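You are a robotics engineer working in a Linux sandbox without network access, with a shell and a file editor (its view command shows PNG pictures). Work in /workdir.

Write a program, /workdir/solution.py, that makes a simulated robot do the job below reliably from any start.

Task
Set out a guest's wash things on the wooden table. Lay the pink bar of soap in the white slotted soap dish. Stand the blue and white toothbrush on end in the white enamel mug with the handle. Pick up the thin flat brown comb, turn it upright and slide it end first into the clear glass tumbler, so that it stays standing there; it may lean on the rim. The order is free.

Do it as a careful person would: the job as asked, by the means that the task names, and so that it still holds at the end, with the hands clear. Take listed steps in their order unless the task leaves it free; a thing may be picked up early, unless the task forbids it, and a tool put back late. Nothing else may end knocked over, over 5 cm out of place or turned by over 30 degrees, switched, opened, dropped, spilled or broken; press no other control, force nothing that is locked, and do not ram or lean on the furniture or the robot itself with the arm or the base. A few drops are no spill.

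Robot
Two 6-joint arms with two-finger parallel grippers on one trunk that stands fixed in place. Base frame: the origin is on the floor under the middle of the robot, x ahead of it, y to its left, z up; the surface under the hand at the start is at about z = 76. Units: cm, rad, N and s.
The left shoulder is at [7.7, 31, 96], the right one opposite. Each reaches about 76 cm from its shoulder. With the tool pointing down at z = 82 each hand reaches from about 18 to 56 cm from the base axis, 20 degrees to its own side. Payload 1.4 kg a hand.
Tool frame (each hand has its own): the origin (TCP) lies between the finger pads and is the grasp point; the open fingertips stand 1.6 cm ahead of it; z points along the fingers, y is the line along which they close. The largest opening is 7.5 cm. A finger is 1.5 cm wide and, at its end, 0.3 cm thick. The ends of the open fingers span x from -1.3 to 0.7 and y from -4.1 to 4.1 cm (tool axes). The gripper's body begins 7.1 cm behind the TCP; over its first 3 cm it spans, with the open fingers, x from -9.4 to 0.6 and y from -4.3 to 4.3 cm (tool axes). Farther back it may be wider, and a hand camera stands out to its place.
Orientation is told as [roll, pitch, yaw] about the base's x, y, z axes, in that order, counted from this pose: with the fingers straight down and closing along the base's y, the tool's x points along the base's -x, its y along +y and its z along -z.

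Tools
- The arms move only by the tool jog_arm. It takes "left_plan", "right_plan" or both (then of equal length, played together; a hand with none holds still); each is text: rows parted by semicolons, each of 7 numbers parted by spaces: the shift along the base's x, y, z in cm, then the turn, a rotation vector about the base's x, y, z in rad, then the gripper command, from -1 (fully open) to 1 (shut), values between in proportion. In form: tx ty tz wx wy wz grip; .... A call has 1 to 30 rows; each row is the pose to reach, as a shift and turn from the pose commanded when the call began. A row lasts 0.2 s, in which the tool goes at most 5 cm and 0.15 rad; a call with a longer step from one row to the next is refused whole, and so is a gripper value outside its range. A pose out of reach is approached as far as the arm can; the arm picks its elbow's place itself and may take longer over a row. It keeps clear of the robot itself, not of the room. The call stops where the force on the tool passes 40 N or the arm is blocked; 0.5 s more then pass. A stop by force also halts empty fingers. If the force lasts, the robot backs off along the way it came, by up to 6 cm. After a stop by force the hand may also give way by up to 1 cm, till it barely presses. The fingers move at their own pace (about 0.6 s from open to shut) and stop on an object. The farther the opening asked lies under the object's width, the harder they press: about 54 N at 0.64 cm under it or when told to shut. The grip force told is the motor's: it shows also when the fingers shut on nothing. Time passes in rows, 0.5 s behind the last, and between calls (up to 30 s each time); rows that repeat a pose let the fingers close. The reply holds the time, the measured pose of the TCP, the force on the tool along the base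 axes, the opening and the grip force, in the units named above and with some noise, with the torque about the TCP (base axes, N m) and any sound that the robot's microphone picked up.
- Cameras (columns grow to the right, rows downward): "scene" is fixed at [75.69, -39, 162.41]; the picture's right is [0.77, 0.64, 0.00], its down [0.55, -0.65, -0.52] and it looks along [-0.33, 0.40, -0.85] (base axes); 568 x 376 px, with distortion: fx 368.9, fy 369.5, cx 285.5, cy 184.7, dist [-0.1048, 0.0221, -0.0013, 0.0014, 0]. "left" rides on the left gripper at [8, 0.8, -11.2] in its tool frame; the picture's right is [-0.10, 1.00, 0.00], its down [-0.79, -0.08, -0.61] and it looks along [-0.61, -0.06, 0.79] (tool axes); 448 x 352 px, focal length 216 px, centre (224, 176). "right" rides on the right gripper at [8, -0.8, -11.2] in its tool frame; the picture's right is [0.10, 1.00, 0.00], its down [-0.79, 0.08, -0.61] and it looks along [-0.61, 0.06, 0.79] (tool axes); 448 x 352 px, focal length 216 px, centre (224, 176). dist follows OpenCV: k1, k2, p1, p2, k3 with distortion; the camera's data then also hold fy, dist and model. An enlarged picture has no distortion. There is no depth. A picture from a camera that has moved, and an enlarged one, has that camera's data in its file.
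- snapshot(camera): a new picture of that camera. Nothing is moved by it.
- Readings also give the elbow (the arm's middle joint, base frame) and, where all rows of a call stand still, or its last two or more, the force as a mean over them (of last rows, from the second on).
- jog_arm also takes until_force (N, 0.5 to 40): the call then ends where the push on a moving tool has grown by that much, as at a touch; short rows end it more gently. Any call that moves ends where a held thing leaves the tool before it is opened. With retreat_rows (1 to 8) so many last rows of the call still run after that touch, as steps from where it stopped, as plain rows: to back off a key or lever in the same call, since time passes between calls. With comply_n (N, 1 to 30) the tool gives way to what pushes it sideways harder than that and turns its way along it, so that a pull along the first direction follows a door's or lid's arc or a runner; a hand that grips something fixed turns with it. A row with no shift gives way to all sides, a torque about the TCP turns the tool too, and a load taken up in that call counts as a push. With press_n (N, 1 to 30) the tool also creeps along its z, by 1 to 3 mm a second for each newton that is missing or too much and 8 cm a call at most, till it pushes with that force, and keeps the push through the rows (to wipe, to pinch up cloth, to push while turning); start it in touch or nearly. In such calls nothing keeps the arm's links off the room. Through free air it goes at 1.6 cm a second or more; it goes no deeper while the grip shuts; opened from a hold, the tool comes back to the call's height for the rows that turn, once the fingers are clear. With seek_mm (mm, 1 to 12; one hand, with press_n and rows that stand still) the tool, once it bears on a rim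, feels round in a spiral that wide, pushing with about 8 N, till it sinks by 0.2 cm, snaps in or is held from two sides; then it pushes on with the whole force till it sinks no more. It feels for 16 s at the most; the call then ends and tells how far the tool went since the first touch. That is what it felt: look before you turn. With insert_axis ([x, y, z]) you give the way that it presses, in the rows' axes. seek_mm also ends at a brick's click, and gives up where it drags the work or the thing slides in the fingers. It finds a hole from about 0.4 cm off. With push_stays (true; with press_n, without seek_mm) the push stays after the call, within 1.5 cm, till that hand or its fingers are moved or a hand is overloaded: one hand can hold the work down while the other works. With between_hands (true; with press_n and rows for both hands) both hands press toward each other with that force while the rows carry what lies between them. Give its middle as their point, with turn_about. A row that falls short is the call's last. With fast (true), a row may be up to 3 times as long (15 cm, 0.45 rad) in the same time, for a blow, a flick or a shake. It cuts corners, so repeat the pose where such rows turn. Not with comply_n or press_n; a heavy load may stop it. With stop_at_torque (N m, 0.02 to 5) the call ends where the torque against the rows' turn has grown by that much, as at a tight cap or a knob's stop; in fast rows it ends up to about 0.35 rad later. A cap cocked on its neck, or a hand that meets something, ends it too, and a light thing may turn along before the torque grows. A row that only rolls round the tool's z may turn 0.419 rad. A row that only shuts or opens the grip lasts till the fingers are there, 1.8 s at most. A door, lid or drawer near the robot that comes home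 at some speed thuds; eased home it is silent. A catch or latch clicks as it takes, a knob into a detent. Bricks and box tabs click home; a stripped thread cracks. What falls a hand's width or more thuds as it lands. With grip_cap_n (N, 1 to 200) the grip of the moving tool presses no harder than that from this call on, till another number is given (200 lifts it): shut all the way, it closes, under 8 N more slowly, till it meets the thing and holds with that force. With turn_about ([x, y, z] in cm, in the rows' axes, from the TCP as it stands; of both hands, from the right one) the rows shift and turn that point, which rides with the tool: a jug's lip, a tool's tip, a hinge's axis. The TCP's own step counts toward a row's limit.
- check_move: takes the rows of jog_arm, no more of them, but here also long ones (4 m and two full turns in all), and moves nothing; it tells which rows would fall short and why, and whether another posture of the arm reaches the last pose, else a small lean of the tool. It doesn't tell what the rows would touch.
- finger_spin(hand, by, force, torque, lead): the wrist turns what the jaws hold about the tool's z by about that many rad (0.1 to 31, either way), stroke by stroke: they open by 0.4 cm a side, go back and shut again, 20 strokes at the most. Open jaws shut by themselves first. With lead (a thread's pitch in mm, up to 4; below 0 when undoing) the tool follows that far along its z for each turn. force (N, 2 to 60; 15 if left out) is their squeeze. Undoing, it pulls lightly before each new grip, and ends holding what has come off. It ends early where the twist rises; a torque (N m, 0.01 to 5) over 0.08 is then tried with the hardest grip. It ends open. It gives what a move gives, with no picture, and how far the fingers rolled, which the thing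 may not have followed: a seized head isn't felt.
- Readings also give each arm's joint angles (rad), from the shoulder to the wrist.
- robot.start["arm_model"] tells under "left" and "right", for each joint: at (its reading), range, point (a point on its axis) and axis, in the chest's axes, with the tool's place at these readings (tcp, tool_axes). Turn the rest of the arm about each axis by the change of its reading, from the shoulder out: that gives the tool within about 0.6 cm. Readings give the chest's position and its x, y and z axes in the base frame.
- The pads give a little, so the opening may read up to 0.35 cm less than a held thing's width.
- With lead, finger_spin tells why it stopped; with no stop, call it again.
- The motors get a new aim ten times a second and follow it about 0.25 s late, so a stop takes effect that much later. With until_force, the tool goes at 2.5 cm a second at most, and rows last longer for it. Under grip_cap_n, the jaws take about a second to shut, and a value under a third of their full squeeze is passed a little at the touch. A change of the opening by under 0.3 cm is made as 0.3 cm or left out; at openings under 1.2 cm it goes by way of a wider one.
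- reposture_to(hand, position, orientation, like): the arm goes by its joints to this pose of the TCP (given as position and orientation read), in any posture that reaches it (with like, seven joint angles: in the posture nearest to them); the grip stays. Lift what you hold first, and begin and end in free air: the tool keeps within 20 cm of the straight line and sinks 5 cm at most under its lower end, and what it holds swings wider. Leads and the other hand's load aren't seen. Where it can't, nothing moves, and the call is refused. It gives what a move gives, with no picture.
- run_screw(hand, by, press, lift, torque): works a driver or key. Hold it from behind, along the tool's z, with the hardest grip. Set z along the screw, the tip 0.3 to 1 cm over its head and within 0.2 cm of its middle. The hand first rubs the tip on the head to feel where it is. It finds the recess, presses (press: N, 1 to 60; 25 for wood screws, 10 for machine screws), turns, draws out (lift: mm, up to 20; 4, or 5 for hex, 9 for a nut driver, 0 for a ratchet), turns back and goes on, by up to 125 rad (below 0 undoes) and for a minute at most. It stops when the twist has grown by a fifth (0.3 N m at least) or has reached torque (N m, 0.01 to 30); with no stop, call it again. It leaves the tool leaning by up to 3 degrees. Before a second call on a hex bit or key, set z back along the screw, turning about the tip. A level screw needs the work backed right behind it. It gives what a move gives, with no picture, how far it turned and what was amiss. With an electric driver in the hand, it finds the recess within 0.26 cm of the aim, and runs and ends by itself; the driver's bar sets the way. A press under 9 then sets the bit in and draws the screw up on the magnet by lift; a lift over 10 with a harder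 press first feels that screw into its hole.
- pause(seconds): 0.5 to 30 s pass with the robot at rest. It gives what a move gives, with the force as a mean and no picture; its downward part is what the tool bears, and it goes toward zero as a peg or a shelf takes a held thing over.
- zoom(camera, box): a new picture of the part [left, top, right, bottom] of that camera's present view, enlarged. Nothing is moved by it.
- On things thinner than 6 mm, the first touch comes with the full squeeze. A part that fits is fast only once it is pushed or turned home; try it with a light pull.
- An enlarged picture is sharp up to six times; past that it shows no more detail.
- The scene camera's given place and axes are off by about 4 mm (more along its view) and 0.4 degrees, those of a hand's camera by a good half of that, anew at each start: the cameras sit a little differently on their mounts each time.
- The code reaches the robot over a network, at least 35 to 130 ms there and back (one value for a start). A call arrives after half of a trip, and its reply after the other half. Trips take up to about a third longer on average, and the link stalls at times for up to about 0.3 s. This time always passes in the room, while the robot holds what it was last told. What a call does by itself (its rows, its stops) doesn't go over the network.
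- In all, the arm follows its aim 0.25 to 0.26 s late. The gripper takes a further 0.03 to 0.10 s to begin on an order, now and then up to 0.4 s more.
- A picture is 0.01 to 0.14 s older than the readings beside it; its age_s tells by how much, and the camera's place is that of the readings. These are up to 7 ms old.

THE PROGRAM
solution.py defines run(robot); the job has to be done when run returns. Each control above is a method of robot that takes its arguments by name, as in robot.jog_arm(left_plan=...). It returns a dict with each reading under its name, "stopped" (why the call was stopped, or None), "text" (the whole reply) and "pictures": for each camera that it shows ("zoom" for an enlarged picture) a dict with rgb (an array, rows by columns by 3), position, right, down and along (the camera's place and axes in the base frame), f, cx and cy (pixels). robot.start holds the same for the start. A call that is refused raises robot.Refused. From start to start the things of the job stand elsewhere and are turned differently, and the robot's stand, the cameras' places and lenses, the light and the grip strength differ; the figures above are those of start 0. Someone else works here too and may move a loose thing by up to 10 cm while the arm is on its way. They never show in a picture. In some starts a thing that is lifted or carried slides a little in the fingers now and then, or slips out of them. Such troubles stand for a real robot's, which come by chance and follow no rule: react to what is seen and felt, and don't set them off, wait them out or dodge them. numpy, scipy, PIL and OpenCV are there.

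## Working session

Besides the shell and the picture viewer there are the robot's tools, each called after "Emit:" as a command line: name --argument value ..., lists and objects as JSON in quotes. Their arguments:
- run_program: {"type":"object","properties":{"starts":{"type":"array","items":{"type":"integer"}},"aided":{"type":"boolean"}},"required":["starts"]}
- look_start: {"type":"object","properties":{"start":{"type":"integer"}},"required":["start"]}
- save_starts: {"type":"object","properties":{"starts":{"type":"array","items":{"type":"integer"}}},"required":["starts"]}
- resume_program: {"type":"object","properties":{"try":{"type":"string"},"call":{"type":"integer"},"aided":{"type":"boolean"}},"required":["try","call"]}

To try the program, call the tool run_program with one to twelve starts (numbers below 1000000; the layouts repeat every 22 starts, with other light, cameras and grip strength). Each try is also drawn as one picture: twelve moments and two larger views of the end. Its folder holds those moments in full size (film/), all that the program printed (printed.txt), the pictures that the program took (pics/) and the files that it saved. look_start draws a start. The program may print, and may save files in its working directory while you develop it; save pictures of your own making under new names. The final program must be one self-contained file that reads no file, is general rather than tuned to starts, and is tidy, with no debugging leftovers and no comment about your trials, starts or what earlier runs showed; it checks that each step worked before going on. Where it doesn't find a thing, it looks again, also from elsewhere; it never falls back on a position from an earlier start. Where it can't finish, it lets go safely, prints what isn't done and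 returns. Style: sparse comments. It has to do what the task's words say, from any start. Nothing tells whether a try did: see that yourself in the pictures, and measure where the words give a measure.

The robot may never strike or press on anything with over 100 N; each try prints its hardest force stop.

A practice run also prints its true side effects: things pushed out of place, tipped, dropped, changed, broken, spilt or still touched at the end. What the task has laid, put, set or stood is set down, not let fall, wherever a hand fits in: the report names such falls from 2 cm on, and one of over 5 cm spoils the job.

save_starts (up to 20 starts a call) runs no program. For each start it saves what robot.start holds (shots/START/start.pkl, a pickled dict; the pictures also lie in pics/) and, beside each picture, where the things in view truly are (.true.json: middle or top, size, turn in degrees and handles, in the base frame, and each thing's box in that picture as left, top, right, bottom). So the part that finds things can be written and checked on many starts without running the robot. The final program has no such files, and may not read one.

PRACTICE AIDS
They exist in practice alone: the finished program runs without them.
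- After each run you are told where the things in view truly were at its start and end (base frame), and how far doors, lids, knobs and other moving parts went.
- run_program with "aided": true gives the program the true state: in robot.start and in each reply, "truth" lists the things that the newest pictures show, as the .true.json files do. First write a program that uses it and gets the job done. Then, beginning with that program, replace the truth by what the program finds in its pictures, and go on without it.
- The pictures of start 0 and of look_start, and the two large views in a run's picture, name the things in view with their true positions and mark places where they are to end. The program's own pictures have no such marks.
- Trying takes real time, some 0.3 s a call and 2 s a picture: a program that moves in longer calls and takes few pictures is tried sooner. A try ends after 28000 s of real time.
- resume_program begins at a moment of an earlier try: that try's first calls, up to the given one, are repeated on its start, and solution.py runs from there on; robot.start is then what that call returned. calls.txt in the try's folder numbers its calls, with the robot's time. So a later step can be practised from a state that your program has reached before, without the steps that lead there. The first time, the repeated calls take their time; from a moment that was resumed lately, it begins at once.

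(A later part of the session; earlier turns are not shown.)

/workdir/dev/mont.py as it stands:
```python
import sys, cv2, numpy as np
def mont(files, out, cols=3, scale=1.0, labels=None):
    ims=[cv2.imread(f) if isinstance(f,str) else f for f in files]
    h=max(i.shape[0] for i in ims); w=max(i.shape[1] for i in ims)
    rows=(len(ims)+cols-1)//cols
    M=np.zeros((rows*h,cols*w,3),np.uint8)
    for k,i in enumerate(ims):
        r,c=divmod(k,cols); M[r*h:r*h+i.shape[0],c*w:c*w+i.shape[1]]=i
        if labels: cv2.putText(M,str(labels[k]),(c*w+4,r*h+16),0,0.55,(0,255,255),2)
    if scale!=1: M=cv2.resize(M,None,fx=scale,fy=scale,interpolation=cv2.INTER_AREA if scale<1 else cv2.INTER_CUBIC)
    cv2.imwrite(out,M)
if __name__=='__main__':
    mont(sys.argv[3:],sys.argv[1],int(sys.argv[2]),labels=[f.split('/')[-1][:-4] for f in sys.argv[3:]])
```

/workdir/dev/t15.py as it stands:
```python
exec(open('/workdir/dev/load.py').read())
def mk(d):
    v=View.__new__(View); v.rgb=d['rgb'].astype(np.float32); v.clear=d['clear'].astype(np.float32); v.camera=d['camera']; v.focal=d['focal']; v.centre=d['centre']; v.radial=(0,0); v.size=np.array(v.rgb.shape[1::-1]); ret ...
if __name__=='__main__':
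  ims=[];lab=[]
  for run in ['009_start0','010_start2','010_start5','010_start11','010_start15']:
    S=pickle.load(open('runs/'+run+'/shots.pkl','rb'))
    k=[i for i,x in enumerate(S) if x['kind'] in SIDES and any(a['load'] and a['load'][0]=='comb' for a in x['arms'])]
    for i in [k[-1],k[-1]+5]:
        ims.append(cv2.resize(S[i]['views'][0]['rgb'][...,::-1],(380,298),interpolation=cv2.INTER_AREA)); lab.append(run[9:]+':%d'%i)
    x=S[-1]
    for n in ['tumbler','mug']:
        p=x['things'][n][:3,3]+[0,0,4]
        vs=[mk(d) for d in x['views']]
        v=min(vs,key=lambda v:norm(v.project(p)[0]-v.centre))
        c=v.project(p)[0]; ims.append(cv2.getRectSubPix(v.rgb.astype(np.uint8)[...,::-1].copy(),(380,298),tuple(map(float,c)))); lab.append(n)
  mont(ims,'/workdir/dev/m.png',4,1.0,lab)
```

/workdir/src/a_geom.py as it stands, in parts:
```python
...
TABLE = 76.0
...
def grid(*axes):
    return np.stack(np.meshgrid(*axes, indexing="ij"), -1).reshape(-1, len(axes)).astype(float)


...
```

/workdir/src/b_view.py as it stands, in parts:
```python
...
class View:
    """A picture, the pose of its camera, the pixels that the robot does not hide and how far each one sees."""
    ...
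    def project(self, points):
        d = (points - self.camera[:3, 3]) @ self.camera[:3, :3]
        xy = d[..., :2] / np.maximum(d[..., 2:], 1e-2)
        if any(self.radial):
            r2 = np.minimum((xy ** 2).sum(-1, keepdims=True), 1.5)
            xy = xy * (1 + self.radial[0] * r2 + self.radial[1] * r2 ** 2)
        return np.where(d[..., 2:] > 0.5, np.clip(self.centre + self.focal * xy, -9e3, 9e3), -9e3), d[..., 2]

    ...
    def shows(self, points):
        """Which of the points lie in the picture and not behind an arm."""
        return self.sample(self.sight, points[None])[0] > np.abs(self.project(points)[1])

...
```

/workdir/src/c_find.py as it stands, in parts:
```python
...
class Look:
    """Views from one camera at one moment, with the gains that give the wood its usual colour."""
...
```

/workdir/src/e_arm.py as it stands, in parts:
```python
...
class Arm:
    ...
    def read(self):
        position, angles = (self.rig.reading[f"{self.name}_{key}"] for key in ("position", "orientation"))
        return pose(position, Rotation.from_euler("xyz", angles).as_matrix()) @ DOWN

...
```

Emit:
run_program --starts '[132,133,136,139,141,143,145,147,148,150,151,152]' --aided true

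```text
start 132: the program ran to its end; ended at 212 s after 132 calls; force stops 0; side effects: none; picture: runs/021_start132/film.png
truly, at the start (base frame, cm): bar of soap middle [58.4, 22.8, 77.5], turned -79.0 degrees; soap dish top [61.2, 0.7, 77.0], turned -6.0 degrees; toothbrush middle [39.5, -26.6, 76.8], turned -84.0 degrees; mug top [58.5, -27.4, 76.4], turned -179.0 degrees; comb middle [34.1, 13.7, 76.2], turned 7.0 degrees; tumbler middle [35.6, -2.4, 80.6], turned -108.0 degrees; enamel mug middle [57.0, -27.4, 80.0], turned -179.0 degrees; nail brush middle [53.0, 54.0, 77.7], turned -15.0 degrees; sponge middle [55.0, 42.0, 77.6]; wipes pack flap middle [42.7, -50.3, 79.7], turned to -0.0 degrees (shut 0.0, open 176.0); wipes pack middle [42.7, -50.4, 77.8], turned -170.0 degrees; wet wipe middle [42.8, -50.8, 78.3], its own corners [[50.8, -44.2, 78.3], [33.0, -47.2, 78.3], [33.7, -50.9, 78.4], [51.4, -47.9, 78.4]], 66% lying open; soap dish middle [61.2, 0.7, 77.2], turned -6.0 degrees
truly, at the end (base frame, cm): bar of soap middle [61.3, 0.9, 78.4], turned -7.0 degrees; soap dish top [61.2, 0.7, 77.0], turned -5.0 degrees; toothbrush middle [61.2, -25.7, 85.9], turned 23.0 degrees; mug top [58.6, -27.4, 76.4], turned -179.0 degrees; comb middle [36.4, -4.7, 84.6], turned -70.0 degrees; wipes pack flap middle [42.7, -50.3, 79.7], turned to -0.0 degrees (shut 0.0, open 176.0); wet wipe middle [42.8, -50.8, 78.3], its own corners [[50.8, -44.2, 78.3], [33.0, -47.2, 78.3], [33.7, -50.9, 78.4], [51.4, -47.9, 78.4]], 66% lying open; wipes pack middle [42.7, -50.4, 77.8], turned -170.0 degrees
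truly, parts that move: wipes pack flap turns from 0 (shut) to 176 (open) degrees: -0 at the start, -0 to -0 on the way, -0 at the end; shampoo bottle lid turns from 0 (shut) to 150 (open) degrees: -0 at the start, -0 to -0 on the way, -0 at the end; soap pump slides from 0 (shut) to 13 (open) mm: -0 at the start, -0 to -0 on the way, -0 at the end; body wash bottle lid turns from 0 (shut) to 150 (open) degrees: -0 at the start, -0 to -0 on the way, -0 at the end
The soap is in the dish.
The toothbrush is in the mug.
The comb is in the tumbler.

start 133: the program ran to its end; ended at 232 s after 134 calls; force stops 0; side effects: none; picture: runs/021_start133/film.png
truly, at the start (base frame, cm): bar of soap middle [33.2, 22.0, 77.5], turned -90.0 degrees; soap dish top [56.4, 9.8, 77.0], turned 5.0 degrees; toothbrush middle [23.0, -34.3, 76.8], turned -90.0 degrees; mug top [54.5, -7.4, 76.4], turned 34.0 degrees; comb middle [32.4, 11.3, 76.2], turned 12.0 degrees; tumbler top [32.2, -15.5, 77.2], turned -116.0 degrees; tumbler middle [32.2, -15.5, 80.6], turned -116.0 degrees; enamel mug middle [55.7, -6.6, 80.0], turned 34.0 degrees; soap dish middle [56.4, 9.8, 77.2], turned 5.0 degrees; wipes pack middle [42.7, -50.4, 77.8], turned -170.0 degrees; sponge middle [55.0, 42.0, 77.6]
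truly, at the end (base frame, cm): bar of soap middle [56.0, 10.1, 78.4], turned 4.0 degrees; soap dish top [56.4, 9.8, 77.0], turned 5.0 degrees; toothbrush middle [56.5, -5.0, 85.9], turned 42.0 degrees; mug top [54.5, -7.4, 76.4], turned 34.0 degrees; comb middle [34.4, -16.6, 84.6], turned -26.0 degrees; tumbler top [32.2, -15.5, 77.2], turned -116.0 degrees; wipes pack flap middle [42.7, -50.3, 79.7], turned to -0.0 degrees (shut 0.0, open 176.0); wet wipe middle [42.8, -50.8, 78.3], its own corners [[50.8, -44.2, 78.3], [33.0, -47.2, 78.3], [33.7, -50.9, 78.4], [51.4, -47.9, 78.4]], 66% lying open; wipes pack middle [42.7, -50.4, 77.8], turned -170.0 degrees
truly, parts that move: wipes pack flap turns from 0 (shut) to 176 (open) degrees: -0 at the start, -0 to -0 on the way, -0 at the end; shampoo bottle lid turns from 0 (shut) to 150 (open) degrees: -0 at the start, -0 to -0 on the way, -0 at the end
The soap is in the dish.
The toothbrush is in the mug.
The comb is in the tumbler.

start 136: the program ran to its end; ended at 204 s after 125 calls; force stops 0; side effects: none; picture: runs/021_start136/film.png
truly, at the start (base frame, cm): bar of soap middle [53.1, 16.6, 77.5], turned -142.0 degrees; soap dish top [58.8, -0.3, 77.0], turned -137.0 degrees; toothbrush middle [31.5, -29.4, 76.8], turned -51.0 degrees; mug top [66.6, -21.3, 76.4], turned 35.0 degrees; comb middle [35.8, 9.2, 76.2], turned 0.0 degrees; tumbler top [43.2, -13.5, 77.2], turned 94.0 degrees; tumbler middle [43.2, -13.5, 80.6], turned 94.0 degrees; nail brush middle [48.0, 54.0, 77.7], turned -15.0 degrees; sponge middle [50.0, 42.0, 77.6]; wipes pack flap middle [37.7, -50.3, 79.7], turned to -0.0 degrees (shut 0.0, open 176.0); wipes pack middle [37.7, -50.4, 77.8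], turned -170.0 degrees; wet wipe middle [37.8, -50.8, 78.3], its own corners [[45.8, -44.2, 78.3], [28.0, -47.2, 78.3], [28.7, -50.9, 78.4], [46.4, -47.9, 78.4]], 66% lying open; enamel mug middle [67.8, -20.4, 80.0], turned 35.0 degrees; soap dish middle [58.8, -0.3, 77.2], turned -137.0 degrees; waste tub middle [63.0, 60.0, 81.3], turned -90.0 degrees
truly, at the end (base frame, cm): bar of soap middle [59.0, -1.1, 78.4], turned -135.0 degrees; soap dish top [58.8, -0.3, 77.0], turned -137.0 degrees; toothbrush middle [69.7, -20.5, 85.9], turned 20.0 degrees; mug top [66.6, -21.3, 76.4], turned 35.0 degrees; comb middle [42.7, -11.5, 84.6], turned 99.0 degrees; tumbler top [43.1, -13.8, 77.2], turned 98.0 degrees; wipes pack flap middle [37.7, -50.3, 79.7], turned to -0.0 degrees (shut 0.0, open 176.0); wet wipe middle [37.8, -50.8, 78.3], its own corners [[45.8, -44.2, 78.3], [28.0, -47.2, 78.3], [28.7, -50.9, 78.4], [46.4, -47.9, 78.4]], 66% lying open; wipes pack middle [37.7, -50.4, 77.8], turned -170.0 degrees
truly, parts that move: wipes pack flap turns from 0 (shut) to 176 (open) degrees: -0 at the start, -0 to -0 on the way, -0 at the end; shampoo bottle lid turns from 0 (shut) to 150 (open) degrees: -0 at the start, -0 to -0 on the way, -0 at the end
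The soap is in the dish.
The toothbrush is in the mug.
The comb is in the tumbler.

start 139: the program ran to its end; ended at 245 s after 151 calls; force stops 0; side effects: none; picture: runs/021_start139/film.png
truly, at the start (base frame, cm): bar of soap middle [41.6, 27.0, 77.5], turned -90.0 degrees; soap dish top [56.8, 9.1, 77.0], turned -4.0 degrees; toothbrush middle [42.9, -20.2, 76.8], turned 6.0 degrees; mug top [60.2, -13.8, 76.4], turned 77.0 degrees; comb middle [32.0, 14.6, 76.2], turned 92.0 degrees; tumbler top [37.6, 0.3, 77.2], turned -92.0 degrees; tumbler middle [37.6, 0.3, 80.6], turned -92.0 degrees; enamel mug middle [60.5, -12.4, 80.0], turned 77.0 degrees; soap dish middle [56.8, 9.1, 77.2], turned -4.0 degrees; nail brush middle [63.0, 59.0, 77.7], turned -15.0 degrees; sponge middle [65.0, 47.0, 77.6]
truly, at the end (base frame, cm): bar of soap middle [56.8, 9.3, 78.4], turned -5.0 degrees; soap dish top [56.8, 9.1, 77.0], turned -3.0 degrees; toothbrush middle [62.2, -12.1, 83.8], turned 39.0 degrees; mug top [60.2, -13.8, 76.4], turned 77.0 degrees; comb middle [38.5, -2.5, 85.9], turned -74.0 degrees; tumbler top [37.6, 0.3, 77.2], turned -92.0 degrees
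truly, parts that move: wipes pack flap turns from 0 (shut) to 176 (open) degrees: -0 at the start, -0 to -0 on the way, -0 at the end; shampoo bottle lid turns from 0 (shut) to 150 (open) degrees: -0 at the start, -0 to -0 on the way, -0 at the end
Trouble: the left arm was stopped: stopped in row 8 (left hand): the held thing left the tool; the commanded pose is now the measured one.
The soap is in the dish.
The toothbrush is in the mug.
The comb is in the tumbler.

start 141: the program ran to its end; ended at 213 s after 124 calls; force stops 0; side effects: none; picture: runs/021_start141/film.png
truly, at the start (base frame, cm): bar of soap middle [50.8, 27.2, 77.5], turned 73.0 degrees; soap dish top [55.9, 13.3, 77.0], turned 163.0 degrees; toothbrush middle [28.5, -27.4, 76.8], turned 37.0 degrees; comb middle [38.6, 19.3, 76.2], turned 96.0 degrees; tumbler middle [30.5, 2.6, 80.6], turned -137.0 degrees; enamel mug middle [50.2, -10.1, 80.0], turned -52.0 degrees; nail brush middle [48.0, 54.0, 77.7], turned -15.0 degrees; sponge middle [50.0, 42.0, 77.6]; soap dish middle [55.9, 13.3, 77.2], turned 163.0 degrees; wipes pack middle [37.7, -50.4, 77.8], turned -170.0 degrees; waste tub middle [63.0, 60.0, 81.3], turned -90.0 degrees
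truly, at the end (base frame, cm): bar of soap middle [55.8, 13.4, 78.4], turned -17.0 degrees; soap dish top [55.9, 13.3, 77.0], turned 163.0 degrees; toothbrush middle [51.4, -6.6, 85.9], turned 46.0 degrees; mug top [49.3, -8.9, 76.4], turned -52.0 degrees; comb middle [31.5, 0.3, 84.6], turned -68.0 degrees; wipes pack flap middle [37.7, -50.3, 79.7], turned to -0.0 degrees (shut 0.0, open 176.0); wet wipe middle [37.8, -50.8, 78.3], its own corners [[45.8, -44.2, 78.3], [28.0, -47.2, 78.3], [28.7, -50.9, 78.4], [46.4, -47.9, 78.4]], 66% lying open; wipes pack middle [37.7, -50.4, 77.8], turned -170.0 degrees
truly, parts that move: wipes pack flap turns from 0 (shut) to 176 (open) degrees: -0 at the start, -0 to -0 on the way, -0 at the end; shampoo bottle lid turns from 0 (shut) to 150 (open) degrees: -0 at the start, -0 to -0 on the way, -0 at the end; soap pump slides from 0 (shut) to 13 (open) mm: -0 at the start, -0 to -0 on the way, -0 at the end
The soap is in the dish.
The toothbrush is in the mug.
The comb is in the tumbler.

start 143: the program ran to its end; ended at 617 s after 315 calls; force stops 0; side effects: none; picture: runs/021_start143/film.png
truly, at the start (base frame, cm): bar of soap middle [41.5, 26.8, 77.5], turned 112.0 degrees; soap dish top [49.0, 12.5, 77.0], turned 180.0 degrees; toothbrush middle [21.9, -25.1, 76.8], turned 111.0 degrees; mug top [40.0, -13.1, 76.4], turned 65.0 degrees; comb middle [25.4, 12.5, 76.2], turned 29.0 degrees; wipes pack flap middle [37.7, -50.3, 79.7], turned to -0.0 degrees (shut 0.0, open 176.0); wipes pack middle [37.7, -50.3, 77.8], turned -170.0 degrees; wet wipe middle [37.8, -50.8, 78.3], its own corners [[45.8, -44.2, 78.3], [28.0, -47.2, 78.3], [28.7, -50.9, 78.4], [46.4, -47.9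, 78.4]], 66% lying open; enamel mug middle [40.6, -11.7, 80.0], turned 65.0 degrees; tumbler middle [19.9, -7.3, 80.6], turned -93.0 degrees; sponge middle [50.0, 42.0, 77.6]; soap dish middle [49.0, 12.5, 77.2], turned 180.0 degrees; nail brush middle [48.0, 54.0, 77.7], turned -15.0 degrees
truly, at the end (base frame, cm): bar of soap middle [49.7, 13.4, 78.4], turned -179.0 degrees; soap dish top [49.1, 12.6, 77.0], turned 180.0 degrees; toothbrush middle [41.5, -10.3, 85.9], turned 57.0 degrees; comb middle [25.4, 12.5, 76.2], turned 29.0 degrees; wipes pack flap middle [37.7, -50.3, 79.7], turned to -0.0 degrees (shut 0.0, open 176.0); wet wipe middle [37.8, -50.8, 78.3], its own corners [[45.8, -44.2, 78.3], [28.0, -47.2, 78.3], [28.7, -50.9, 78.4], [46.4, -47.9, 78.4]], 66% lying open; wipes pack middle [37.7, -50.3, 77.8], turned -170.0 degrees
truly, parts that move: wipes pack flap turns from 0 (shut) to 176 (open) degrees: -0 at the start, -0 to -0 on the way, -0 at the end; shampoo bottle lid turns from 0 (shut) to 150 (open) degrees: -0 at the start, -0 to -0 on the way, -0 at the end
Trouble: the tumbler was not found.
Trouble: the soap is not where it was.
Trouble: the left arm was stopped: stopped in row 12 (left hand): the held thing left the tool; the commanded pose is now the measured one.
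Trouble: the fingers missed the soap.
Trouble: the tumbler was not found.
Trouble: the tumbler was not found.
The soap is in the dish.
The toothbrush is in the mug.
Not done: the comb was not seen in the tumbler.

start 145: the program ran to its end; ended at 208 s after 135 calls; force stops 0; side effects: none; picture: runs/021_start145/film.png
truly, at the start (base frame, cm): bar of soap middle [43.4, 16.7, 77.5], turned 162.0 degrees; soap dish top [58.0, 17.9, 77.0], turned 76.0 degrees; toothbrush middle [31.1, -13.4, 76.8], turned -15.0 degrees; mug top [61.7, -11.1, 76.4], turned -35.0 degrees; comb middle [27.2, 19.4, 76.2], turned 157.0 degrees; tumbler top [35.2, 1.4, 77.2], turned 71.0 degrees; tumbler middle [35.2, 1.4, 80.6], turned 71.0 degrees; soap dish middle [58.0, 17.9, 77.2], turned 76.0 degrees; sponge middle [50.0, 47.0, 77.6]; enamel mug middle [62.9, -12.0, 80.0], turned -35.0 degrees; nail brush middle [48.0, 59.0, 77.7], turned -15.0 degrees; wipes pack middle [37.7, -45.4, 77.8], turned -170.0 degrees
truly, at the end (base frame, cm): bar of soap middle [58.0, 17.7, 78.4], turned 75.0 degrees; soap dish top [57.9, 17.9, 77.0], turned 76.0 degrees; toothbrush middle [64.6, -9.9, 85.9], turned 19.0 degrees; mug top [61.8, -11.1, 76.4], turned -36.0 degrees; comb middle [36.6, -1.2, 85.9], turned 119.0 degrees; tumbler top [35.2, 1.4, 77.2], turned 71.0 degrees; wipes pack flap middle [37.7, -45.3, 79.7], turned to -0.0 degrees (shut 0.0, open 176.0); wet wipe middle [37.8, -45.8, 78.3], its own corners [[45.8, -39.2, 78.3], [28.0, -42.2, 78.3], [28.7, -45.9, 78.4], [46.4, -42.9, 78.4]], 66% lying open; wipes pack middle [37.7, -45.4, 77.8], turned -170.0 degrees
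truly, parts that move: wipes pack flap turns from 0 (shut) to 176 (open) degrees: -0 at the start, -0 to -0 on the way, -0 at the end; shampoo bottle lid turns from 0 (shut) to 150 (open) degrees: -0 at the start, -0 to -0 on the way, -0 at the end
Trouble: the soap is not where it was.
The soap is in the dish.
The toothbrush is in the mug.
The comb is in the tumbler.

start 147: the program ran to its end; ended at 236 s after 144 calls; force stops 0; side effects: none; picture: runs/021_start147/film.png
truly, at the start (base frame, cm): bar of soap middle [46.4, 22.0, 77.5], turned -90.0 degrees; soap dish top [67.3, 5.5, 77.0], turned 104.0 degrees; toothbrush middle [44.2, -20.8, 76.8], turned 100.0 degrees; comb middle [38.2, 14.1, 76.2], turned -79.0 degrees; tumbler middle [39.7, -4.9, 80.6], turned 3.0 degrees; enamel mug middle [60.6, -13.7, 80.0], turned -116.0 degrees
truly, at the end (base frame, cm): bar of soap middle [67.2, 6.0, 78.4], turned -60.0 degrees; soap dish top [67.2, 5.5, 77.0], turned 105.0 degrees; toothbrush middle [63.4, -10.7, 83.7], turned 38.0 degrees; comb middle [40.9, -7.6, 85.9], turned 116.0 degrees
truly, parts that move: wipes pack flap turns from 0 (shut) to 176 (open) degrees: -0 at the start, -0 to -0 on the way, -0 at the end; shampoo bottle lid turns from 0 (shut) to 150 (open) degrees: -0 at the start, -0 to -0 on the way, -0 at the end
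Trouble: the soap is not where it was.
The soap is in the dish.
The toothbrush is in the mug.
The comb is in the tumbler.

start 148: the program ran to its end; ended at 236 s after 152 calls; force stops 0; side effects: none; picture: runs/021_start148/film.png
truly, at the start (base frame, cm): bar of soap middle [31.4, 17.0, 77.5], turned -90.0 degrees; soap dish top [53.6, 1.7, 77.0], turned -41.0 degrees; toothbrush middle [22.7, -28.0, 76.8], turned -126.0 degrees; mug top [52.4, -18.1, 76.4], turned 160.0 degrees; comb middle [22.2, 7.7, 76.2], turned 94.0 degrees; tumbler top [23.2, -12.1, 77.2], turned -72.0 degrees; tumbler middle [23.2, -12.1, 80.6], turned -72.0 degrees; soap dish middle [53.6, 1.7, 77.2], turned -41.0 degrees; enamel mug middle [51.0, -17.6, 80.0], turned 160.0 degrees; sponge middle [50.0, 37.0, 77.6]; wipes pack flap middle [37.7, -55.3, 79.7], turned to -0.0 degrees (shut 0.0, open 176.0)
truly, at the end (base frame, cm): bar of soap middle [53.5, 1.8, 78.4], turned -40.0 degrees; soap dish top [53.6, 1.7, 77.0], turned -41.0 degrees; toothbrush middle [55.4, -18.7, 85.9], turned -19.0 degrees; mug top [52.4, -18.1, 76.4], turned 160.0 degrees; comb middle [22.9, -15.0, 85.8], turned 85.0 degrees; wipes pack flap middle [37.7, -55.3, 79.7], turned to -0.0 degrees (shut 0.0, open 176.0); wet wipe middle [37.8, -55.8, 78.3], its own corners [[45.8, -49.2, 78.3], [28.0, -52.2, 78.3], [28.7, -55.9, 78.4], [46.4, -52.9, 78.4]], 66% lying open; wipes pack middle [37.7, -55.4, 77.8], turned -170.0 degrees
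truly, parts that move: wipes pack flap turns from 0 (shut) to 176 (open) degrees: -0 at the start, -0 to -0 on the way, -0 at the end; shampoo bottle lid turns from 0 (shut) to 150 (open) degrees: -0 at the start, -0 to -0 on the way, -0 at the end
The soap is in the dish.
The toothbrush is in the mug.
The comb is in the tumbler.

start 150: the program ran to its end; ended at 202 s after 127 calls; force stops 0; side effects: none; picture: runs/021_start150/film.png
truly, at the start (base frame, cm): bar of soap middle [56.2, 21.9, 77.5], turned 105.0 degrees; soap dish top [61.4, 0.5, 77.0], turned 87.0 degrees; toothbrush middle [50.5, -31.0, 76.8], turned 53.0 degrees; mug top [66.4, -14.0, 76.4], turned -138.0 degrees; comb middle [40.8, 11.6, 76.2], turned 22.0 degrees; tumbler top [50.2, -7.2, 77.2], turned -89.0 degrees; tumbler middle [50.2, -7.2, 80.6], turned -89.0 degrees; enamel mug middle [65.3, -15.0, 80.0], turned -138.0 degrees; nail brush middle [53.0, 54.0, 77.7], turned -15.0 degrees; sponge middle [55.0, 42.0, 77.6]; wipes pack flap middle [42.7, -50.3, 79.7], turned to -0.0 degrees (shut 0.0, open 176.0); soap dish middle [61.4, 0.5, 77.2], turned 87.0 degrees; wipes pack middle [42.7, -50.4, 77.8], turned -170.0 degrees; wet wipe middle [42.8, -50.8, 78.3], its own corners [[50.8, -44.2, 78.3], [33.0, -47.2, 78.3], [33.7, -50.9, 78.4], [51.4, -47.9, 78.4]], 66% lying open
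truly, at the end (base frame, cm): bar of soap middle [61.5, 0.8, 78.4], turned 96.0 degrees; soap dish top [61.2, 0.5, 77.0], turned 88.0 degrees; toothbrush middle [68.8, -11.9, 85.9], turned 36.0 degrees; comb middle [51.2, -10.0, 85.9], turned -71.0 degrees; wipes pack flap middle [42.7, -50.3, 79.7], turned to -0.0 degrees (shut 0.0, open 176.0); wet wipe middle [42.8, -50.8, 78.3], its own corners [[50.8, -44.2, 78.3], [33.0, -47.2, 78.3], [33.7, -50.9, 78.4], [51.4, -47.9, 78.4]], 66% lying open; wipes pack middle [42.7, -50.4, 77.8], turned -170.0 degrees
truly, parts that move: wipes pack flap turns from 0 (shut) to 176 (open) degrees: -0 at the start, -0 to -0 on the way, -0 at the end; shampoo bottle lid turns from 0 (shut) to 150 (open) degrees: -0 at the start, -0 to -0 on the way, -0 at the end
The soap is in the dish.
The toothbrush is in the mug.
The comb is in the tumbler.

start 151: the program ran to its end; ended at 219 s after 136 calls; force stops 0; side effects: none; picture: runs/021_start151/film.png
truly, at the start (base frame, cm): bar of soap middle [57.3, 23.2, 77.5], turned -148.0 degrees; soap dish top [51.2, -11.6, 77.0], turned -90.0 degrees; toothbrush middle [39.4, -30.5, 76.8], turned -135.0 degrees; comb middle [34.8, 18.1, 76.2], turned 61.0 degrees; tumbler top [28.8, -13.4, 77.2], turned -54.0 degrees; tumbler middle [28.8, -13.4, 80.6], turned -54.0 degrees; nail brush middle [53.0, 54.0, 77.7], turned -15.0 degrees; sponge middle [55.0, 42.0, 77.6]; soap dish middle [51.2, -11.6, 77.2], turned -90.0 degrees; wipes pack flap middle [42.7, -50.3, 79.7], turned to -0.0 degrees (shut 0.0, open 176.0); enamel mug middle [65.4, -16.6, 80.0], turned -60.0 degrees; wipes pack middle [42.7, -50.4, 77.8], turned -170.0 degrees; wet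 wipe middle [42.8, -50.8, 78.3], its own corners [[50.8, -44.2, 78.3], [33.0, -47.2, 78.3], [33.7, -50.9, 78.4], [51.4, -47.9, 78.4]], 66% lying open
truly, at the end (base frame, cm): bar of soap middle [51.1, -11.3, 78.4], turned 90.0 degrees; soap dish top [51.1, -11.6, 77.0], turned -91.0 degrees; toothbrush middle [62.2, -16.7, 83.6], turned -150.0 degrees; comb middle [30.0, -15.5, 84.6], turned 120.0 degrees; wipes pack flap middle [42.7, -50.3, 79.7], turned to -0.0 degrees (shut 0.0, open 176.0); wet wipe middle [42.8, -50.8, 78.3], its own corners [[50.8, -44.2, 78.3], [33.0, -47.2, 78.3], [33.7, -50.9, 78.4], [51.4, -47.9, 78.4]], 66% lying open; wipes pack middle [42.7, -50.4, 77.8], turned -170.0 degrees
truly, parts that move: wipes pack flap turns from 0 (shut) to 176 (open) degrees: -0 at the start, -0 to -0 on the way, -0 at the end; shampoo bottle lid turns from 0 (shut) to 150 (open) degrees: -0 at the start, -0 to -0 on the way, -0 at the end; soap pump slides from 0 (shut) to 13 (open) mm: -0 at the start, -0 to -0 on the way, -0 at the end
Trouble: the toothbrush is not where it was.
The soap is in the dish.
The toothbrush is in the mug.
The comb is in the tumbler.

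start 152: the program ran to its end; ended at 210 s after 125 calls; force stops 0; side effects: none; picture: runs/021_start152/film.png
truly, at the start (base frame, cm): bar of soap middle [53.4, 15.1, 77.5], turned -103.0 degrees; soap dish top [58.2, 1.0, 77.0], turned 12.0 degrees; toothbrush middle [25.3, -20.4, 76.8], turned 38.0 degrees; comb middle [40.6, -10.4, 76.2], turned 68.0 degrees; sponge middle [50.0, 42.0, 77.6]; tumbler middle [51.7, -12.2, 80.6], turned -99.0 degrees; nail brush middle [48.0, 54.0, 77.7], turned -15.0 degrees; enamel mug middle [53.3, -31.6, 80.0], turned -155.0 degrees; wipes pack flap middle [37.7, -50.3, 79.7], turned to -0.0 degrees (shut 0.0, open 176.0); wipes pack middle [37.7, -50.4, 77.8], turned -170.0 degrees; wet wipe middle [37.8, -50.8, 78.3], its own corners [[45.8, -44.2, 78.3], [28.0, -47.2, 78.3], [28.7, -50.9, 78.4], [46.4, -47.9, 78.4]], 66% lying open; soap dish middle [58.2, 1.0, 77.2], turned 12.0 degrees
truly, at the end (base frame, cm): bar of soap middle [58.0, 1.0, 78.4], turned 13.0 degrees; soap dish top [58.2, 1.0, 77.0], turned 12.0 degrees; toothbrush middle [57.5, -32.6, 85.9], turned -30.0 degrees; mug top [54.7, -31.0, 76.4], turned -155.0 degrees; comb middle [53.4, -14.6, 85.8], turned -56.0 degrees; wipes pack flap middle [37.7, -50.3, 79.7], turned to -0.0 degrees (shut 0.0, open 176.0); wet wipe middle [37.8, -50.8, 78.3], its own corners [[45.8, -44.2, 78.3], [28.0, -47.2, 78.3], [28.7, -50.9, 78.4], [46.4, -47.9, 78.4]], 66% lying open; wipes pack middle [37.7, -50.4, 77.8], turned -170.0 degrees
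truly, parts that move: wipes pack flap turns from 0 (shut) to 176 (open) degrees: -0 at the start, -0 to -0 on the way, -0 at the end; shampoo bottle lid turns from 0 (shut) to 150 (open) degrees: -0 at the start, -0 to -0 on the way, -0 at the end; body wash bottle lid turns from 0 (shut) to 150 (open) degrees: -0 at the start, -0 to -0 on the way, -0 at the end
The soap is in the dish.
The toothbrush is in the mug.
The comb is in the tumbler.
```

```bash
cd /workdir && python3 dev/sm.py runs/021_* | cut -c1-230; grep -E "search tumbler" runs/021_start143/log.txt | cut -c1-60 | tr '\n' ';' | sed 's/search tumbler//g' | cut -c1-1500; cat dev/show.py; cat dev/t28.py | head -30
```

```text
021_start132 T74 
   soap 2.6l T75 T61 H27 C57 
   toot 1.4r T83 T83 H51 H36 C39(86/84) 
   comb 1.5l T48 T52 H35 H32 C28(56/56) w C32(57/56) R28 R79 R37
021_start133 T76 
   soap 2.0l T74 T70 H36 C56 
   toot 2.2r T86 T83 H61 H35 C37(82/84) 
   comb 1.5l T56 T54 H51 H51 C26(54/57) w C26(61/57) w C34(63/57) R36 R69 R29
021_start136 T73 
   soap 5.0l T77 T75 H32 C53 
   toot 2.2r T85 T83 H59 H25 C27(81/83) 
   comb 1.6l T53 T55 H44 H43 C36(59/123) R27 R62 R31
021_start139 T79 
   soap 1.9l T81 T78 H38 C55 
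   toot 4.4r T83 T82 H52 H23 C24(48/47) w C34(46/47) 
   comb 1.1l T40 T51 « row 8 (left hand): the held thing left the tool» 
   comb 1.2l T43 T52 H44 H45 C47(85/83) R53 R63 R17 w C34(46/47)
021_start141 T82 
   soap 1.5l T79 T77 H39 C63 
   toot 1.3r T84 T83 H58 H33 C37(84/86) 
   comb 1.2l T64 T59 H31 w H35 H49 C52(53/57) R47 R66 R27
021_start143 w w w w w w w w w w w w «the tumbler was not found.» T71 
   soap 1.4l T08 T08 «the soap is not where it was.» T80 
   soap 1.4l T79 T76 « row 12 (left hand): the held thing left the tool» R72 
   soap NONE 
   soap NONE 
   soap 6.5l T63 T57 «the fingers missed the soap.» R69 C74 
   toot 2.7r>table T81 T79 H56 
   toot 1.3r T84 T85 H73 H45 C39(80/83) w w w w w w w w w w w w «the tumbler was not found.» R73 R33 w w w w w w w w w w w w «the tumbler was not found.» R73 R33 «Not done: the comb was not seen in the tumbler.»
021_start145 T61 
   soap 2.1l T85 T03 T10 «the soap is not where it was.» T64 
   soap 2.1l T85 T83 H39 C71 
   toot 1.3r T81 T80 H55 H31 C32(84/86) 
   comb 1.4l T53 T58 H43 H45 C49(80/81) R59 R68 R32
021_start147 T74 
   soap 6.1l T07 T10 «the soap is not where it was.» T79 
   soap 6.4l T63 T47 H32 C44 
   toot 3.9r T80 T81 H53 H20(-0.9,-0.1,-1°) C33(50/47) 
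   comb 1.2l T50 T51 H22 w H24 H23 C26(80/80) R25 R60 R49
021_start148 T65 
   soap 1.9l T71 T61 H35 C65 
   toot 2.4r>table T82 T81 H49 
   toot 1.1r T85 T84 H51 H42 C45(84/86) 
   comb 3.1l T59 T55 H35 H33 C31(80/79) R22 R68 R25
021_start150 T84 
   soap 4.5l T65 T56 H52 C52 
   toot 2.3r T81 T80 H59 H29 C33(82/84) 
   comb 1.6l T55 T55 H43 H34 C41(82/81) R38 R71 R31
021_start151 T78 
   soap 3.3l T67 T53 H46(0.3,-0.2,10°) C63 
   toot 4.3r T77 T02 T01 «the toothbrush is not where it was.» 
   toot 4.1r T77 T74 H57 H42 C44(52/94) 
   comb 1.1l T49 T52 H39 H40 C34(56/57) R40 R73 R48
021_start152 T82 
   soap 2.7l T72 T63 H33 C50 
   toot 1.3r T83 T80 H56 H38 C40(83/83) 
   comb 1.7l T58 T56 H40 H37 C46(81/80) R31 R69 R38
 0.35 [44.95 27.8   0.  ] (0.1s); 0.39 [20.61 -6.4   0.  ] (0.3s); 0.34 [44.95 27.84  0.  ] (0.1s); 0.40 [20.58 -6.63  0.  ] (0.1s); 0.34 [44.95 27.8   0.  ] (0.2s); 0.25 [20.84 14.43  0.  ] (0.1s); 0.34 [44.95 27.8   0.  ] (0.2s); 0.21 [ 21.96 -38.35   0.  ] (0.1s); 0.34 [44.95 27.8   0.  ] (0.2s); 0.20 [20.76 42.95  0.  ] (0.1s); 0.34 [44.95 27.8   0.  ] (0.2s); 0.21 [ 72.36 -23.31   0.  ] (0.1s); 0.34 [44.95 27.8   0.  ] (0.2s); 0.25 [27.42 17.56  0.  ] (0.1s); 0.33 [44.99 27.84  0.  ] (0.3s); 0.22 [ 37.3  -36.14   0.  ] (0.1s); 0.33 [44.99 27.84  0.  ] (0.3s); 0.23 [48.25 34.7   0.  ] (0.1s); 0.23 [44.99 27.84  0.  ] (0.4s); 0.29 [48.29 -4.75  0.  ] (0.1s); 0.23 [17.99  0.65  0.  ] (0.4s); 0.20 [69.4  23.45  0.  ] (0.1s); 0.23 [17.99  0.65  0.  ] (0.4s); 0.25 [ 75.55 -35.45   0.  ] (0.1s); 0.23 [17.99  0.65  0.  ] (0.4s); 0.30 [71.95 24.46  0.  ] (0.1s); 0.23 [17.99  0.65  0.  ] (0.5s); 0.32 [20.69 -6.34  0.  ] (0.1s); 0.35 [20.45 -6.44  0.  ] (0.1s); 0.26 [27.79 19.25  0.  ] (0.2s); 0.25 [20.8  14.56  0.  ] (0.1s); 0.27 [20.56 -6.36  0.  ] (0.2s);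 0.19 [ 18.29 -29.05   0.  ] (0.1s); 0.27 [20.56 -6.36  0.  ] (0.2s); 0.21 [41.31 42.31  0.  ] (0.1s); 0.27 [20.56 -6.36  0.  ] (0.2s); 0.21 [ 73.51 -27.55   0.  ] (0.1s); 0.27 [20.56 -6.36  0.  ] (0.3s); 0.26 [30.76 16.59  0.  ] (0.1s); 0.27 [20.56 -6.36  0.  ] (0.3s); 0.23 [ 19.75 -24.75   0.  ] (0.1s); 0.27 [20.56 -6.36  0.  ] (0.3s); 0.17 [32.16 32.45  0.  ] (0.1s); 0.27 [20.56 -6.36  0.  ] (0.3s); 0.23 [ 62.61 -18.46   0.  
import sys,pickle,numpy as np,glob,cv2
sys.path.insert(0,'/workdir/dev')
from mont import mont
ims=[];lab=[]
for a in sys.argv[1:]:
    if a.startswith('runs'): S=pickle.load(open(a+'/shots.pkl','rb')); r=a.split('start')[1]; continue
    lo,hi=(a.split('-') if '-' in a[1:] else (a,a))
    for i in range(int(lo),int(hi)+1):
        im=S[i]['views'][0]['rgb'][...,::-1].copy()
        ims.append(cv2.resize(im,(360,238) if im.shape[1]>500 else (360,283),interpolation=cv2.INTER_AREA)); lab.append('%s:%d'%(r,i))
mont(ims,'/workdir/dev/m.png',4,1.0,lab)
import sys; ARGV=sys.argv; sys.argv=['x']; exec(open('/workdir/dev/t17.py').read())
S=pickle.load(open('runs/016_start14/shots.pkl','rb')); home=S[48]['things']['tumbler']
for c in ([46],[45,46],[46,47],[46,48],[46,47,48],[47],[48]):
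    s,P=fit_in_home('comb',[lk(S[i]) for i in c],home); print(c,'%.2f'%s,P[:3,3],np.degrees(np.arccos(abs(P[2,2]))).round(),np.degrees(np.arcsin(P[2,0])).round())
```

View /workdir/runs/021_start143/film.png

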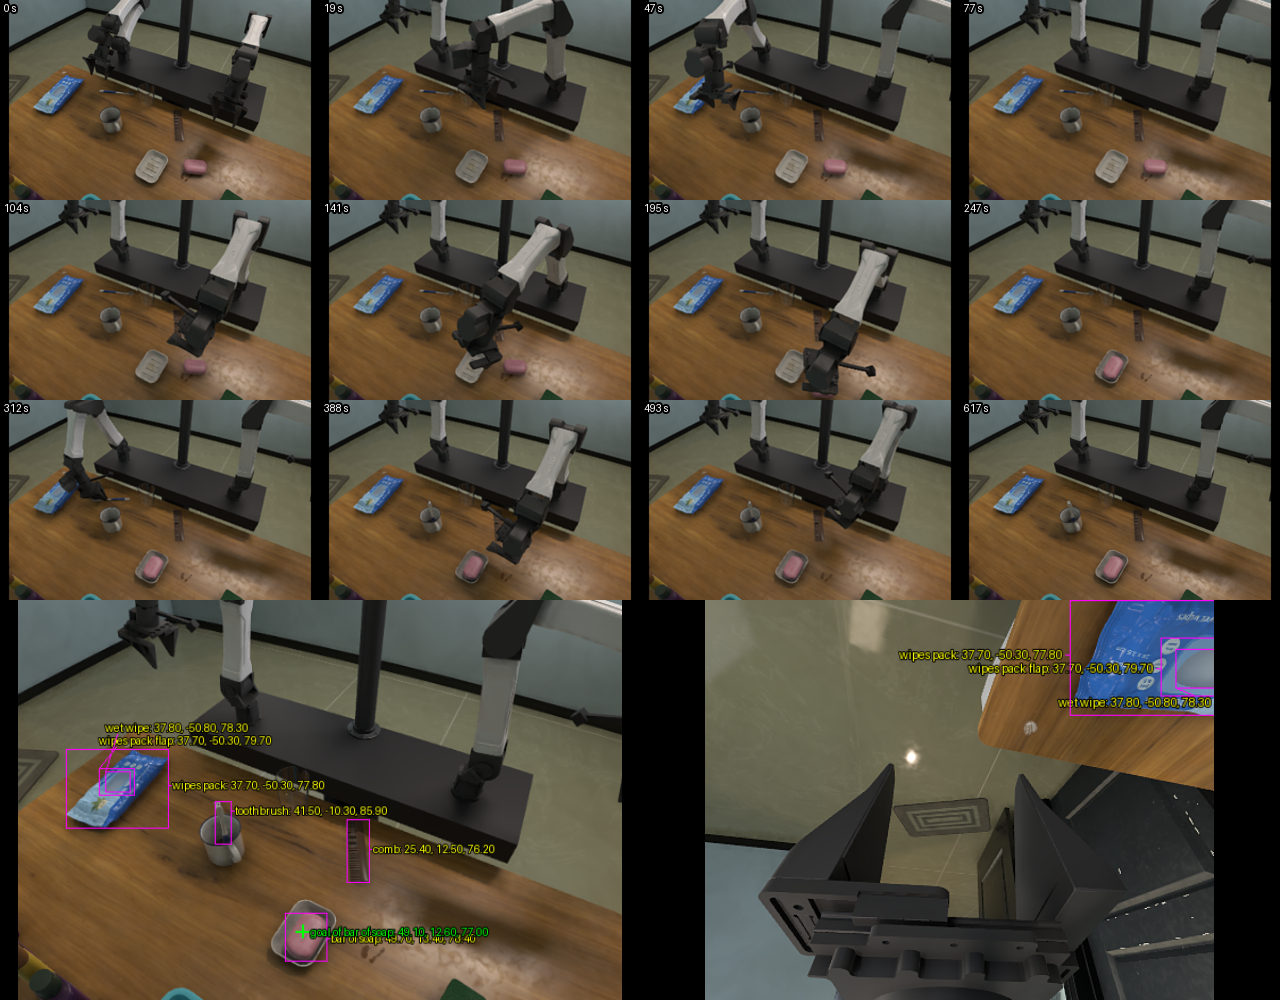

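```bash
cd /workdir && cat dev/t17.py | head -20; sed -n '/^class Area/,/^class GrainMap/p' src/b_view.py; grep -nE "search tumbler|^hand|^scene|^whole" runs/021_start143/log.txt | head -24 | cut -c1-70; cat > dev/t32.py <<'EOF'
exec(open('/workdir/dev/load.py').read())
def lk(s):
    vs=[]
    for d in s['views']:
        v=View.__new__(View); v.rgb=d['rgb'].astype(np.float32); v.clear=d['clear'].astype(np.float32); v.camera=d['camera']; v.focal=d['focal']; v.centre=d['centre']; v.size=np.array(v.rgb.shape[1::-1]); v.sight=np.where(d['clear'],1e3,0).astype(np.float32); vs.append(v)
    return Look(vs,s['gains'])
if __name__=='__main__':
    S=pickle.load(open(sys.argv[1]+'/shots.pkl','rb')); c=np.array(list(map(float,sys.argv[2:4]))); ims=[];lab=[]
    for i,s in enumerate(S[:int(sys.argv[4])]):
        for v in lk(s).views:
            p=grid([-6,6],[-6,6],[0,10])+[*c,TABLE]
            if v.shows(np.array([[*c,TABLE+9]])).all():
                uv=v.project(p)[0]; lo=np.maximum(uv.min(0),0).astype(int); hi=uv.max(0).astype(int)
                ims.append(cv2.resize((255*(v.rgb[lo[1]:hi[1],lo[0]:hi[0],::-1]/255)**0.7).astype(np.uint8),(260,260),interpolation=cv2.INTER_CUBIC)); lab.append(str(i))
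    mont(ims[:10],'/workdir/dev/m.png',5,1.0,lab[:10])
EOF
python3 dev/t32.py runs/021_start143 20.5 -6.5 30
```

```text
__name__='x'; exec(open('/workdir/dev/t15.py').read())
TN={'soap':'bar of soap','toothbrush':'toothbrush','comb':'comb','dish':'soap dish','mug':'enamel mug','tumbler':'tumbler'}
SP=np.array([0.7,0.12,0.25,0.025,0.2,0.025])
def lk(x,g=None):
    vs=[mk(d) for d in x['views']]
    for v in vs:
        v.sight=999*np.ones_like(v.clear); c=v.clear
        for side,a in zip((1.,-1.),x['arms']):
            t,l,r=chain(side,solve(side,a['tool'])[0]); h,hr=hand_balls(a['gap']); v.hide(np.r_[l,apply(a['tool'],h)],np.r_[r,hr])
        v.clear=c
    return Look(vs,x['gains'] if g is None else g)
def draw(v,name,P,col,im):
    for c in SHAPES[name][0]:
        pts=np.pad(c.points+c.normals*c.radius,((0,0),(0,1)))
        if c.cue=='stripes' or (c.cue=='teeth' and abs(c.points[0,1])<1): continue
        for u in v.project(apply(P,pts))[0]:
            if abs(u).max()<2000: cv2.circle(im,tuple(np.round(u).astype(int).tolist()),1,col,-1)
def cases(name,runs):
  for run in runs:
    S=pickle.load(open(run+'/shots.pkl','rb')); gains={}
class Area:
    """A level rectangle of square cells; rows run along x and columns along y."""

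    def __init__(self, low, high, cell):
        self.low, self.cell = np.array(low, float), cell
        self.shape = tuple(np.ceil((np.array(high) - self.low) / cell).astype(int))

    def points(self, z):
        xy = np.stack(np.indices(self.shape), -1) * self.cell + self.low
        return np.dstack([xy, np.full(self.shape, z)])

    def pixels(self, points):
        return ((points[..., :2] - self.low) / self.cell)[..., ::-1].astype(np.float32)

    def flatten(self, views, z):
        """The views laid onto the plane at height z, and how sharply (0 to 1) they show each cell."""
        total, weight, sharp = np.zeros(self.shape + (3,), np.float32), *np.zeros((2,) + self.shape, np.float32)
        row, column = np.indices(self.shape, np.float32)
        for view in views:
            plane = inverse(view.camera)[:3] @ [[0, self.cell, self.low[0]], [self.cell, 0, self.low[1]],
                                                [0, 0, z], [0, 0, 1]]
            lens = np.array([[view.focal[0], 0, view.centre[0]], [0, view.focal[1], view.centre[1]], [0, 0, 1]])
            inner = cv2.distanceTransform(np.pad(view.clear, 1).astype(np.uint8), cv2.DIST_L2, 3)[1:-1, 1:-1]
            seen = cv2.warpPerspective(np.dstack([view.rgb, ramp(inner, 1, 20)]), lens @ plane, self.shape[::-1],
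                                       flags=cv2.INTER_LINEAR | cv2.WARP_INVERSE_MAP)
            a, b, c = plane[2].astype(np.float32)
            depth = a * column + b * row + c
            cover = seen[..., 3] * (depth > 2)
            detail = float(view.focal[0] * max(view.camera[2, 3] - z, 0)) / np.maximum(depth, 2) ** 2
            total += seen[..., :3] * cover[..., None]
            weight += cover
            sharp = np.maximum(sharp, ramp(detail, 1.5, 5.5) * (cover > 0.02))
        return total / np.maximum(weight, 1e-6)[..., None], sharp


WORK_LOW, WORK_HIGH = (8.0, -62.0), (90.0, 60.0)


# ---------------------------------------------------------------- camera pose from the wood grain

def band_pass(image, mask, fine, coarse):
    mask = mask.astype(np.float32)

    def mean(values, sigma):
        return blur(values * mask, sigma) / (blur(mask, sigma) + 1e-4)

    detail = (mean(image, fine) - mean(image, coarse)) * mask
    power = mean(detail ** 2, 2 * coarse)
    return detail / np.sqrt(power + 0.5 * (power * mask).sum() / (mask.sum() + 1) + 1e-9)


def shrink(image, mask, step):
    size = (image.shape[1] // step, image.shape[0] // step)
    weight = cv2.resize(mask, size, interpolation=cv2.INTER_AREA)
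    return cv2.resize(image * mask, size, interpolation=cv2.INTER_AREA) / np.maximum(weight, 1e-3), weight > 0.7


def bare_wood(rgb, seen, size):
    mask = cv2.morphologyEx((wood_mask(rgb) & seen).astype(np.uint8), cv2.MORPH_OPEN, disc(2 * size - 1))
    return cv2.erode(mask, disc(size)).astype(np.float32)


class GrainMap:
3:whole_table [0] #7 table (0.3s)
5:search tumbler 0.35 [44.95 27.8   0.  ] (0.1s)
9:hand [1] #10 left (1.0s)
13:hand [2] #13 left (0.7s)
17:hand [3] #16 left (0.5s)
21:hand [4] #19 left (0.6s)
26:hand [5] #23 right (0.9s)
30:hand [6] #26 right (0.9s)
34:hand [7] #29 right (0.5s)
38:hand [8] #32 right (0.5s)
45:search tumbler 0.39 [20.61 -6.4   0.  ] (0.3s)
46:whole_table [9] #37 table (0.3s)
47:search tumbler 0.34 [44.95 27.84  0.  ] (0.1s)
48:whole_table [10] #41 table (0.3s)
52:hand [11] #44 right (0.6s)
55:search tumbler 0.40 [20.58 -6.63  0.  ] (0.1s)
56:search tumbler 0.34 [44.95 27.8   0.  ] (0.2s)
60:hand [12] #48 left (0.6s)
63:search tumbler 0.25 [20.84 14.43  0.  ] (0.1s)
64:search tumbler 0.34 [44.95 27.8   0.  ] (0.2s)
68:hand [13] #52 right (0.5s)
71:search tumbler 0.21 [ 21.96 -38.35   0.  ] (0.1s)
72:search tumbler 0.34 [44.95 27.8   0.  ] (0.2s)
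76:hand [14] #56 left (0.5s)Traceback (most recent call last):
  File "/workdir/dev/t32.py", line 12, in <module>
    if v.shows(np.array([[*c,TABLE+9]])).all():
       ~~~~~~~^^^^^^^^^^^^^^^^^^^^^^^^^^
  File "<string>", line 215, in shows
  File "<string>", line 210, in sample
  File "<string>", line 204, in project
AttributeError: 'View' object has no attribute 'radial'
```

View /workdir/dev/m.png

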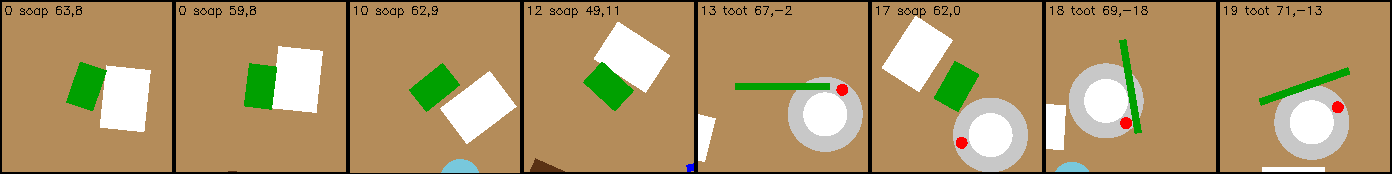

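```bash
cd /workdir && sed -n '/^class View/,/^class Area/p' src/b_view.py; sed -i "s/v.focal=d\['focal'\];/v.focal=d['focal']; v.radial=(0,0);/" dev/t32.py; grep -n "def mk" -A4 dev/t15.py; python3 dev/t32.py runs/021_start143 20.5 -6.5 30
```

```text
class View:
    """A picture, the pose of its camera, the pixels that the robot does not hide and how far each one sees."""

    def __init__(self, picture):
        self.rgb = np.asarray(picture["rgb"], np.float32)
        axes = np.stack([picture["right"], picture["down"], picture["along"]], 1)
        self.camera = pose(picture["position"], Rotation.from_matrix(axes).as_matrix())
        self.focal = np.array([picture["f"], picture.get("fy", picture["f"])])
        self.centre = np.array([picture["cx"], picture["cy"]]) - 0.5
        self.radial = picture.get("dist", (0.0, 0.0))[:2]
        self.size = np.array(self.rgb.shape[1::-1])
        self.clear = np.ones(self.rgb.shape[:2], np.float32)
        self.sight = 999 * self.clear

    def project(self, points):
        d = (points - self.camera[:3, 3]) @ self.camera[:3, :3]
        xy = d[..., :2] / np.maximum(d[..., 2:], 1e-2)
        if any(self.radial):
            r2 = np.minimum((xy ** 2).sum(-1, keepdims=True), 1.5)
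            xy = xy * (1 + self.radial[0] * r2 + self.radial[1] * r2 ** 2)
        return np.where(d[..., 2:] > 0.5, np.clip(self.centre + self.focal * xy, -9e3, 9e3), -9e3), d[..., 2]

    def sample(self, image, points):
        uv = self.project(points)[0].astype(np.float32)
        return cv2.remap(image, uv, None, cv2.INTER_LINEAR)

    def shows(self, points):
        """Which of the points lie in the picture and not behind an arm."""
        return self.sample(self.sight, points[None])[0] > np.abs(self.project(points)[1])

    def hide(self, centres, radii):
        d = (centres - self.camera[:3, 3]) @ self.camera[:3, :3]
        ahead = (norm(d) > radii + 1.5) & (d[:, 2] > 0)
        d, radii, rays = d[ahead].astype(np.float32), radii[ahead], self.rays(2)
        hit = (rays / norm(rays)[..., None]) @ d.T > np.sqrt(norm(d) ** 2 - (1.08 * radii) ** 2)
        hidden = cv2.dilate(hit.any(-1).astype(np.uint8), disc(3))
        sight = np.where(hit & (radii > 1.65), d[:, 2], np.float32(999)).min(-1, initial=999)
        self.clear = self.clear * (1 - cv2.resize(hidden, tuple(self.size), interpolation=cv2.INTER_NEAREST))
        self.sight = np.minimum(self.sight, cv2.resize(sight, tuple(self.size), interpolation=cv2.INTER_NEAREST))

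    def rays(self, step, pad=0):
        u, v = np.meshgrid(*[(np.arange(-pad, n // step + pad) + 0.5) * step - 0.5 for n in self.size])
        return np.dstack([(u - self.centre[0]) / self.focal[0], (v - self.centre[1]) / self.focal[1],
                          np.ones_like(u)]).astype(np.float32)


class Area:
2:def mk(d):
3-    v=View.__new__(View); v.rgb=d['rgb'].astype(np.float32); v.clear=d['clear'].astype(np.float32); v.camera=d['camera']; v.focal=d['focal']; v.centre=d['centre']; v.radial=(0,0); v.size=np.array(v.rgb.shape[1::-1]); return v
4-if __name__=='__main__':
5-  ims=[];lab=[]
6-  for run in ['009_start0','010_start2','010_start5','010_start11','010_start15']:
```

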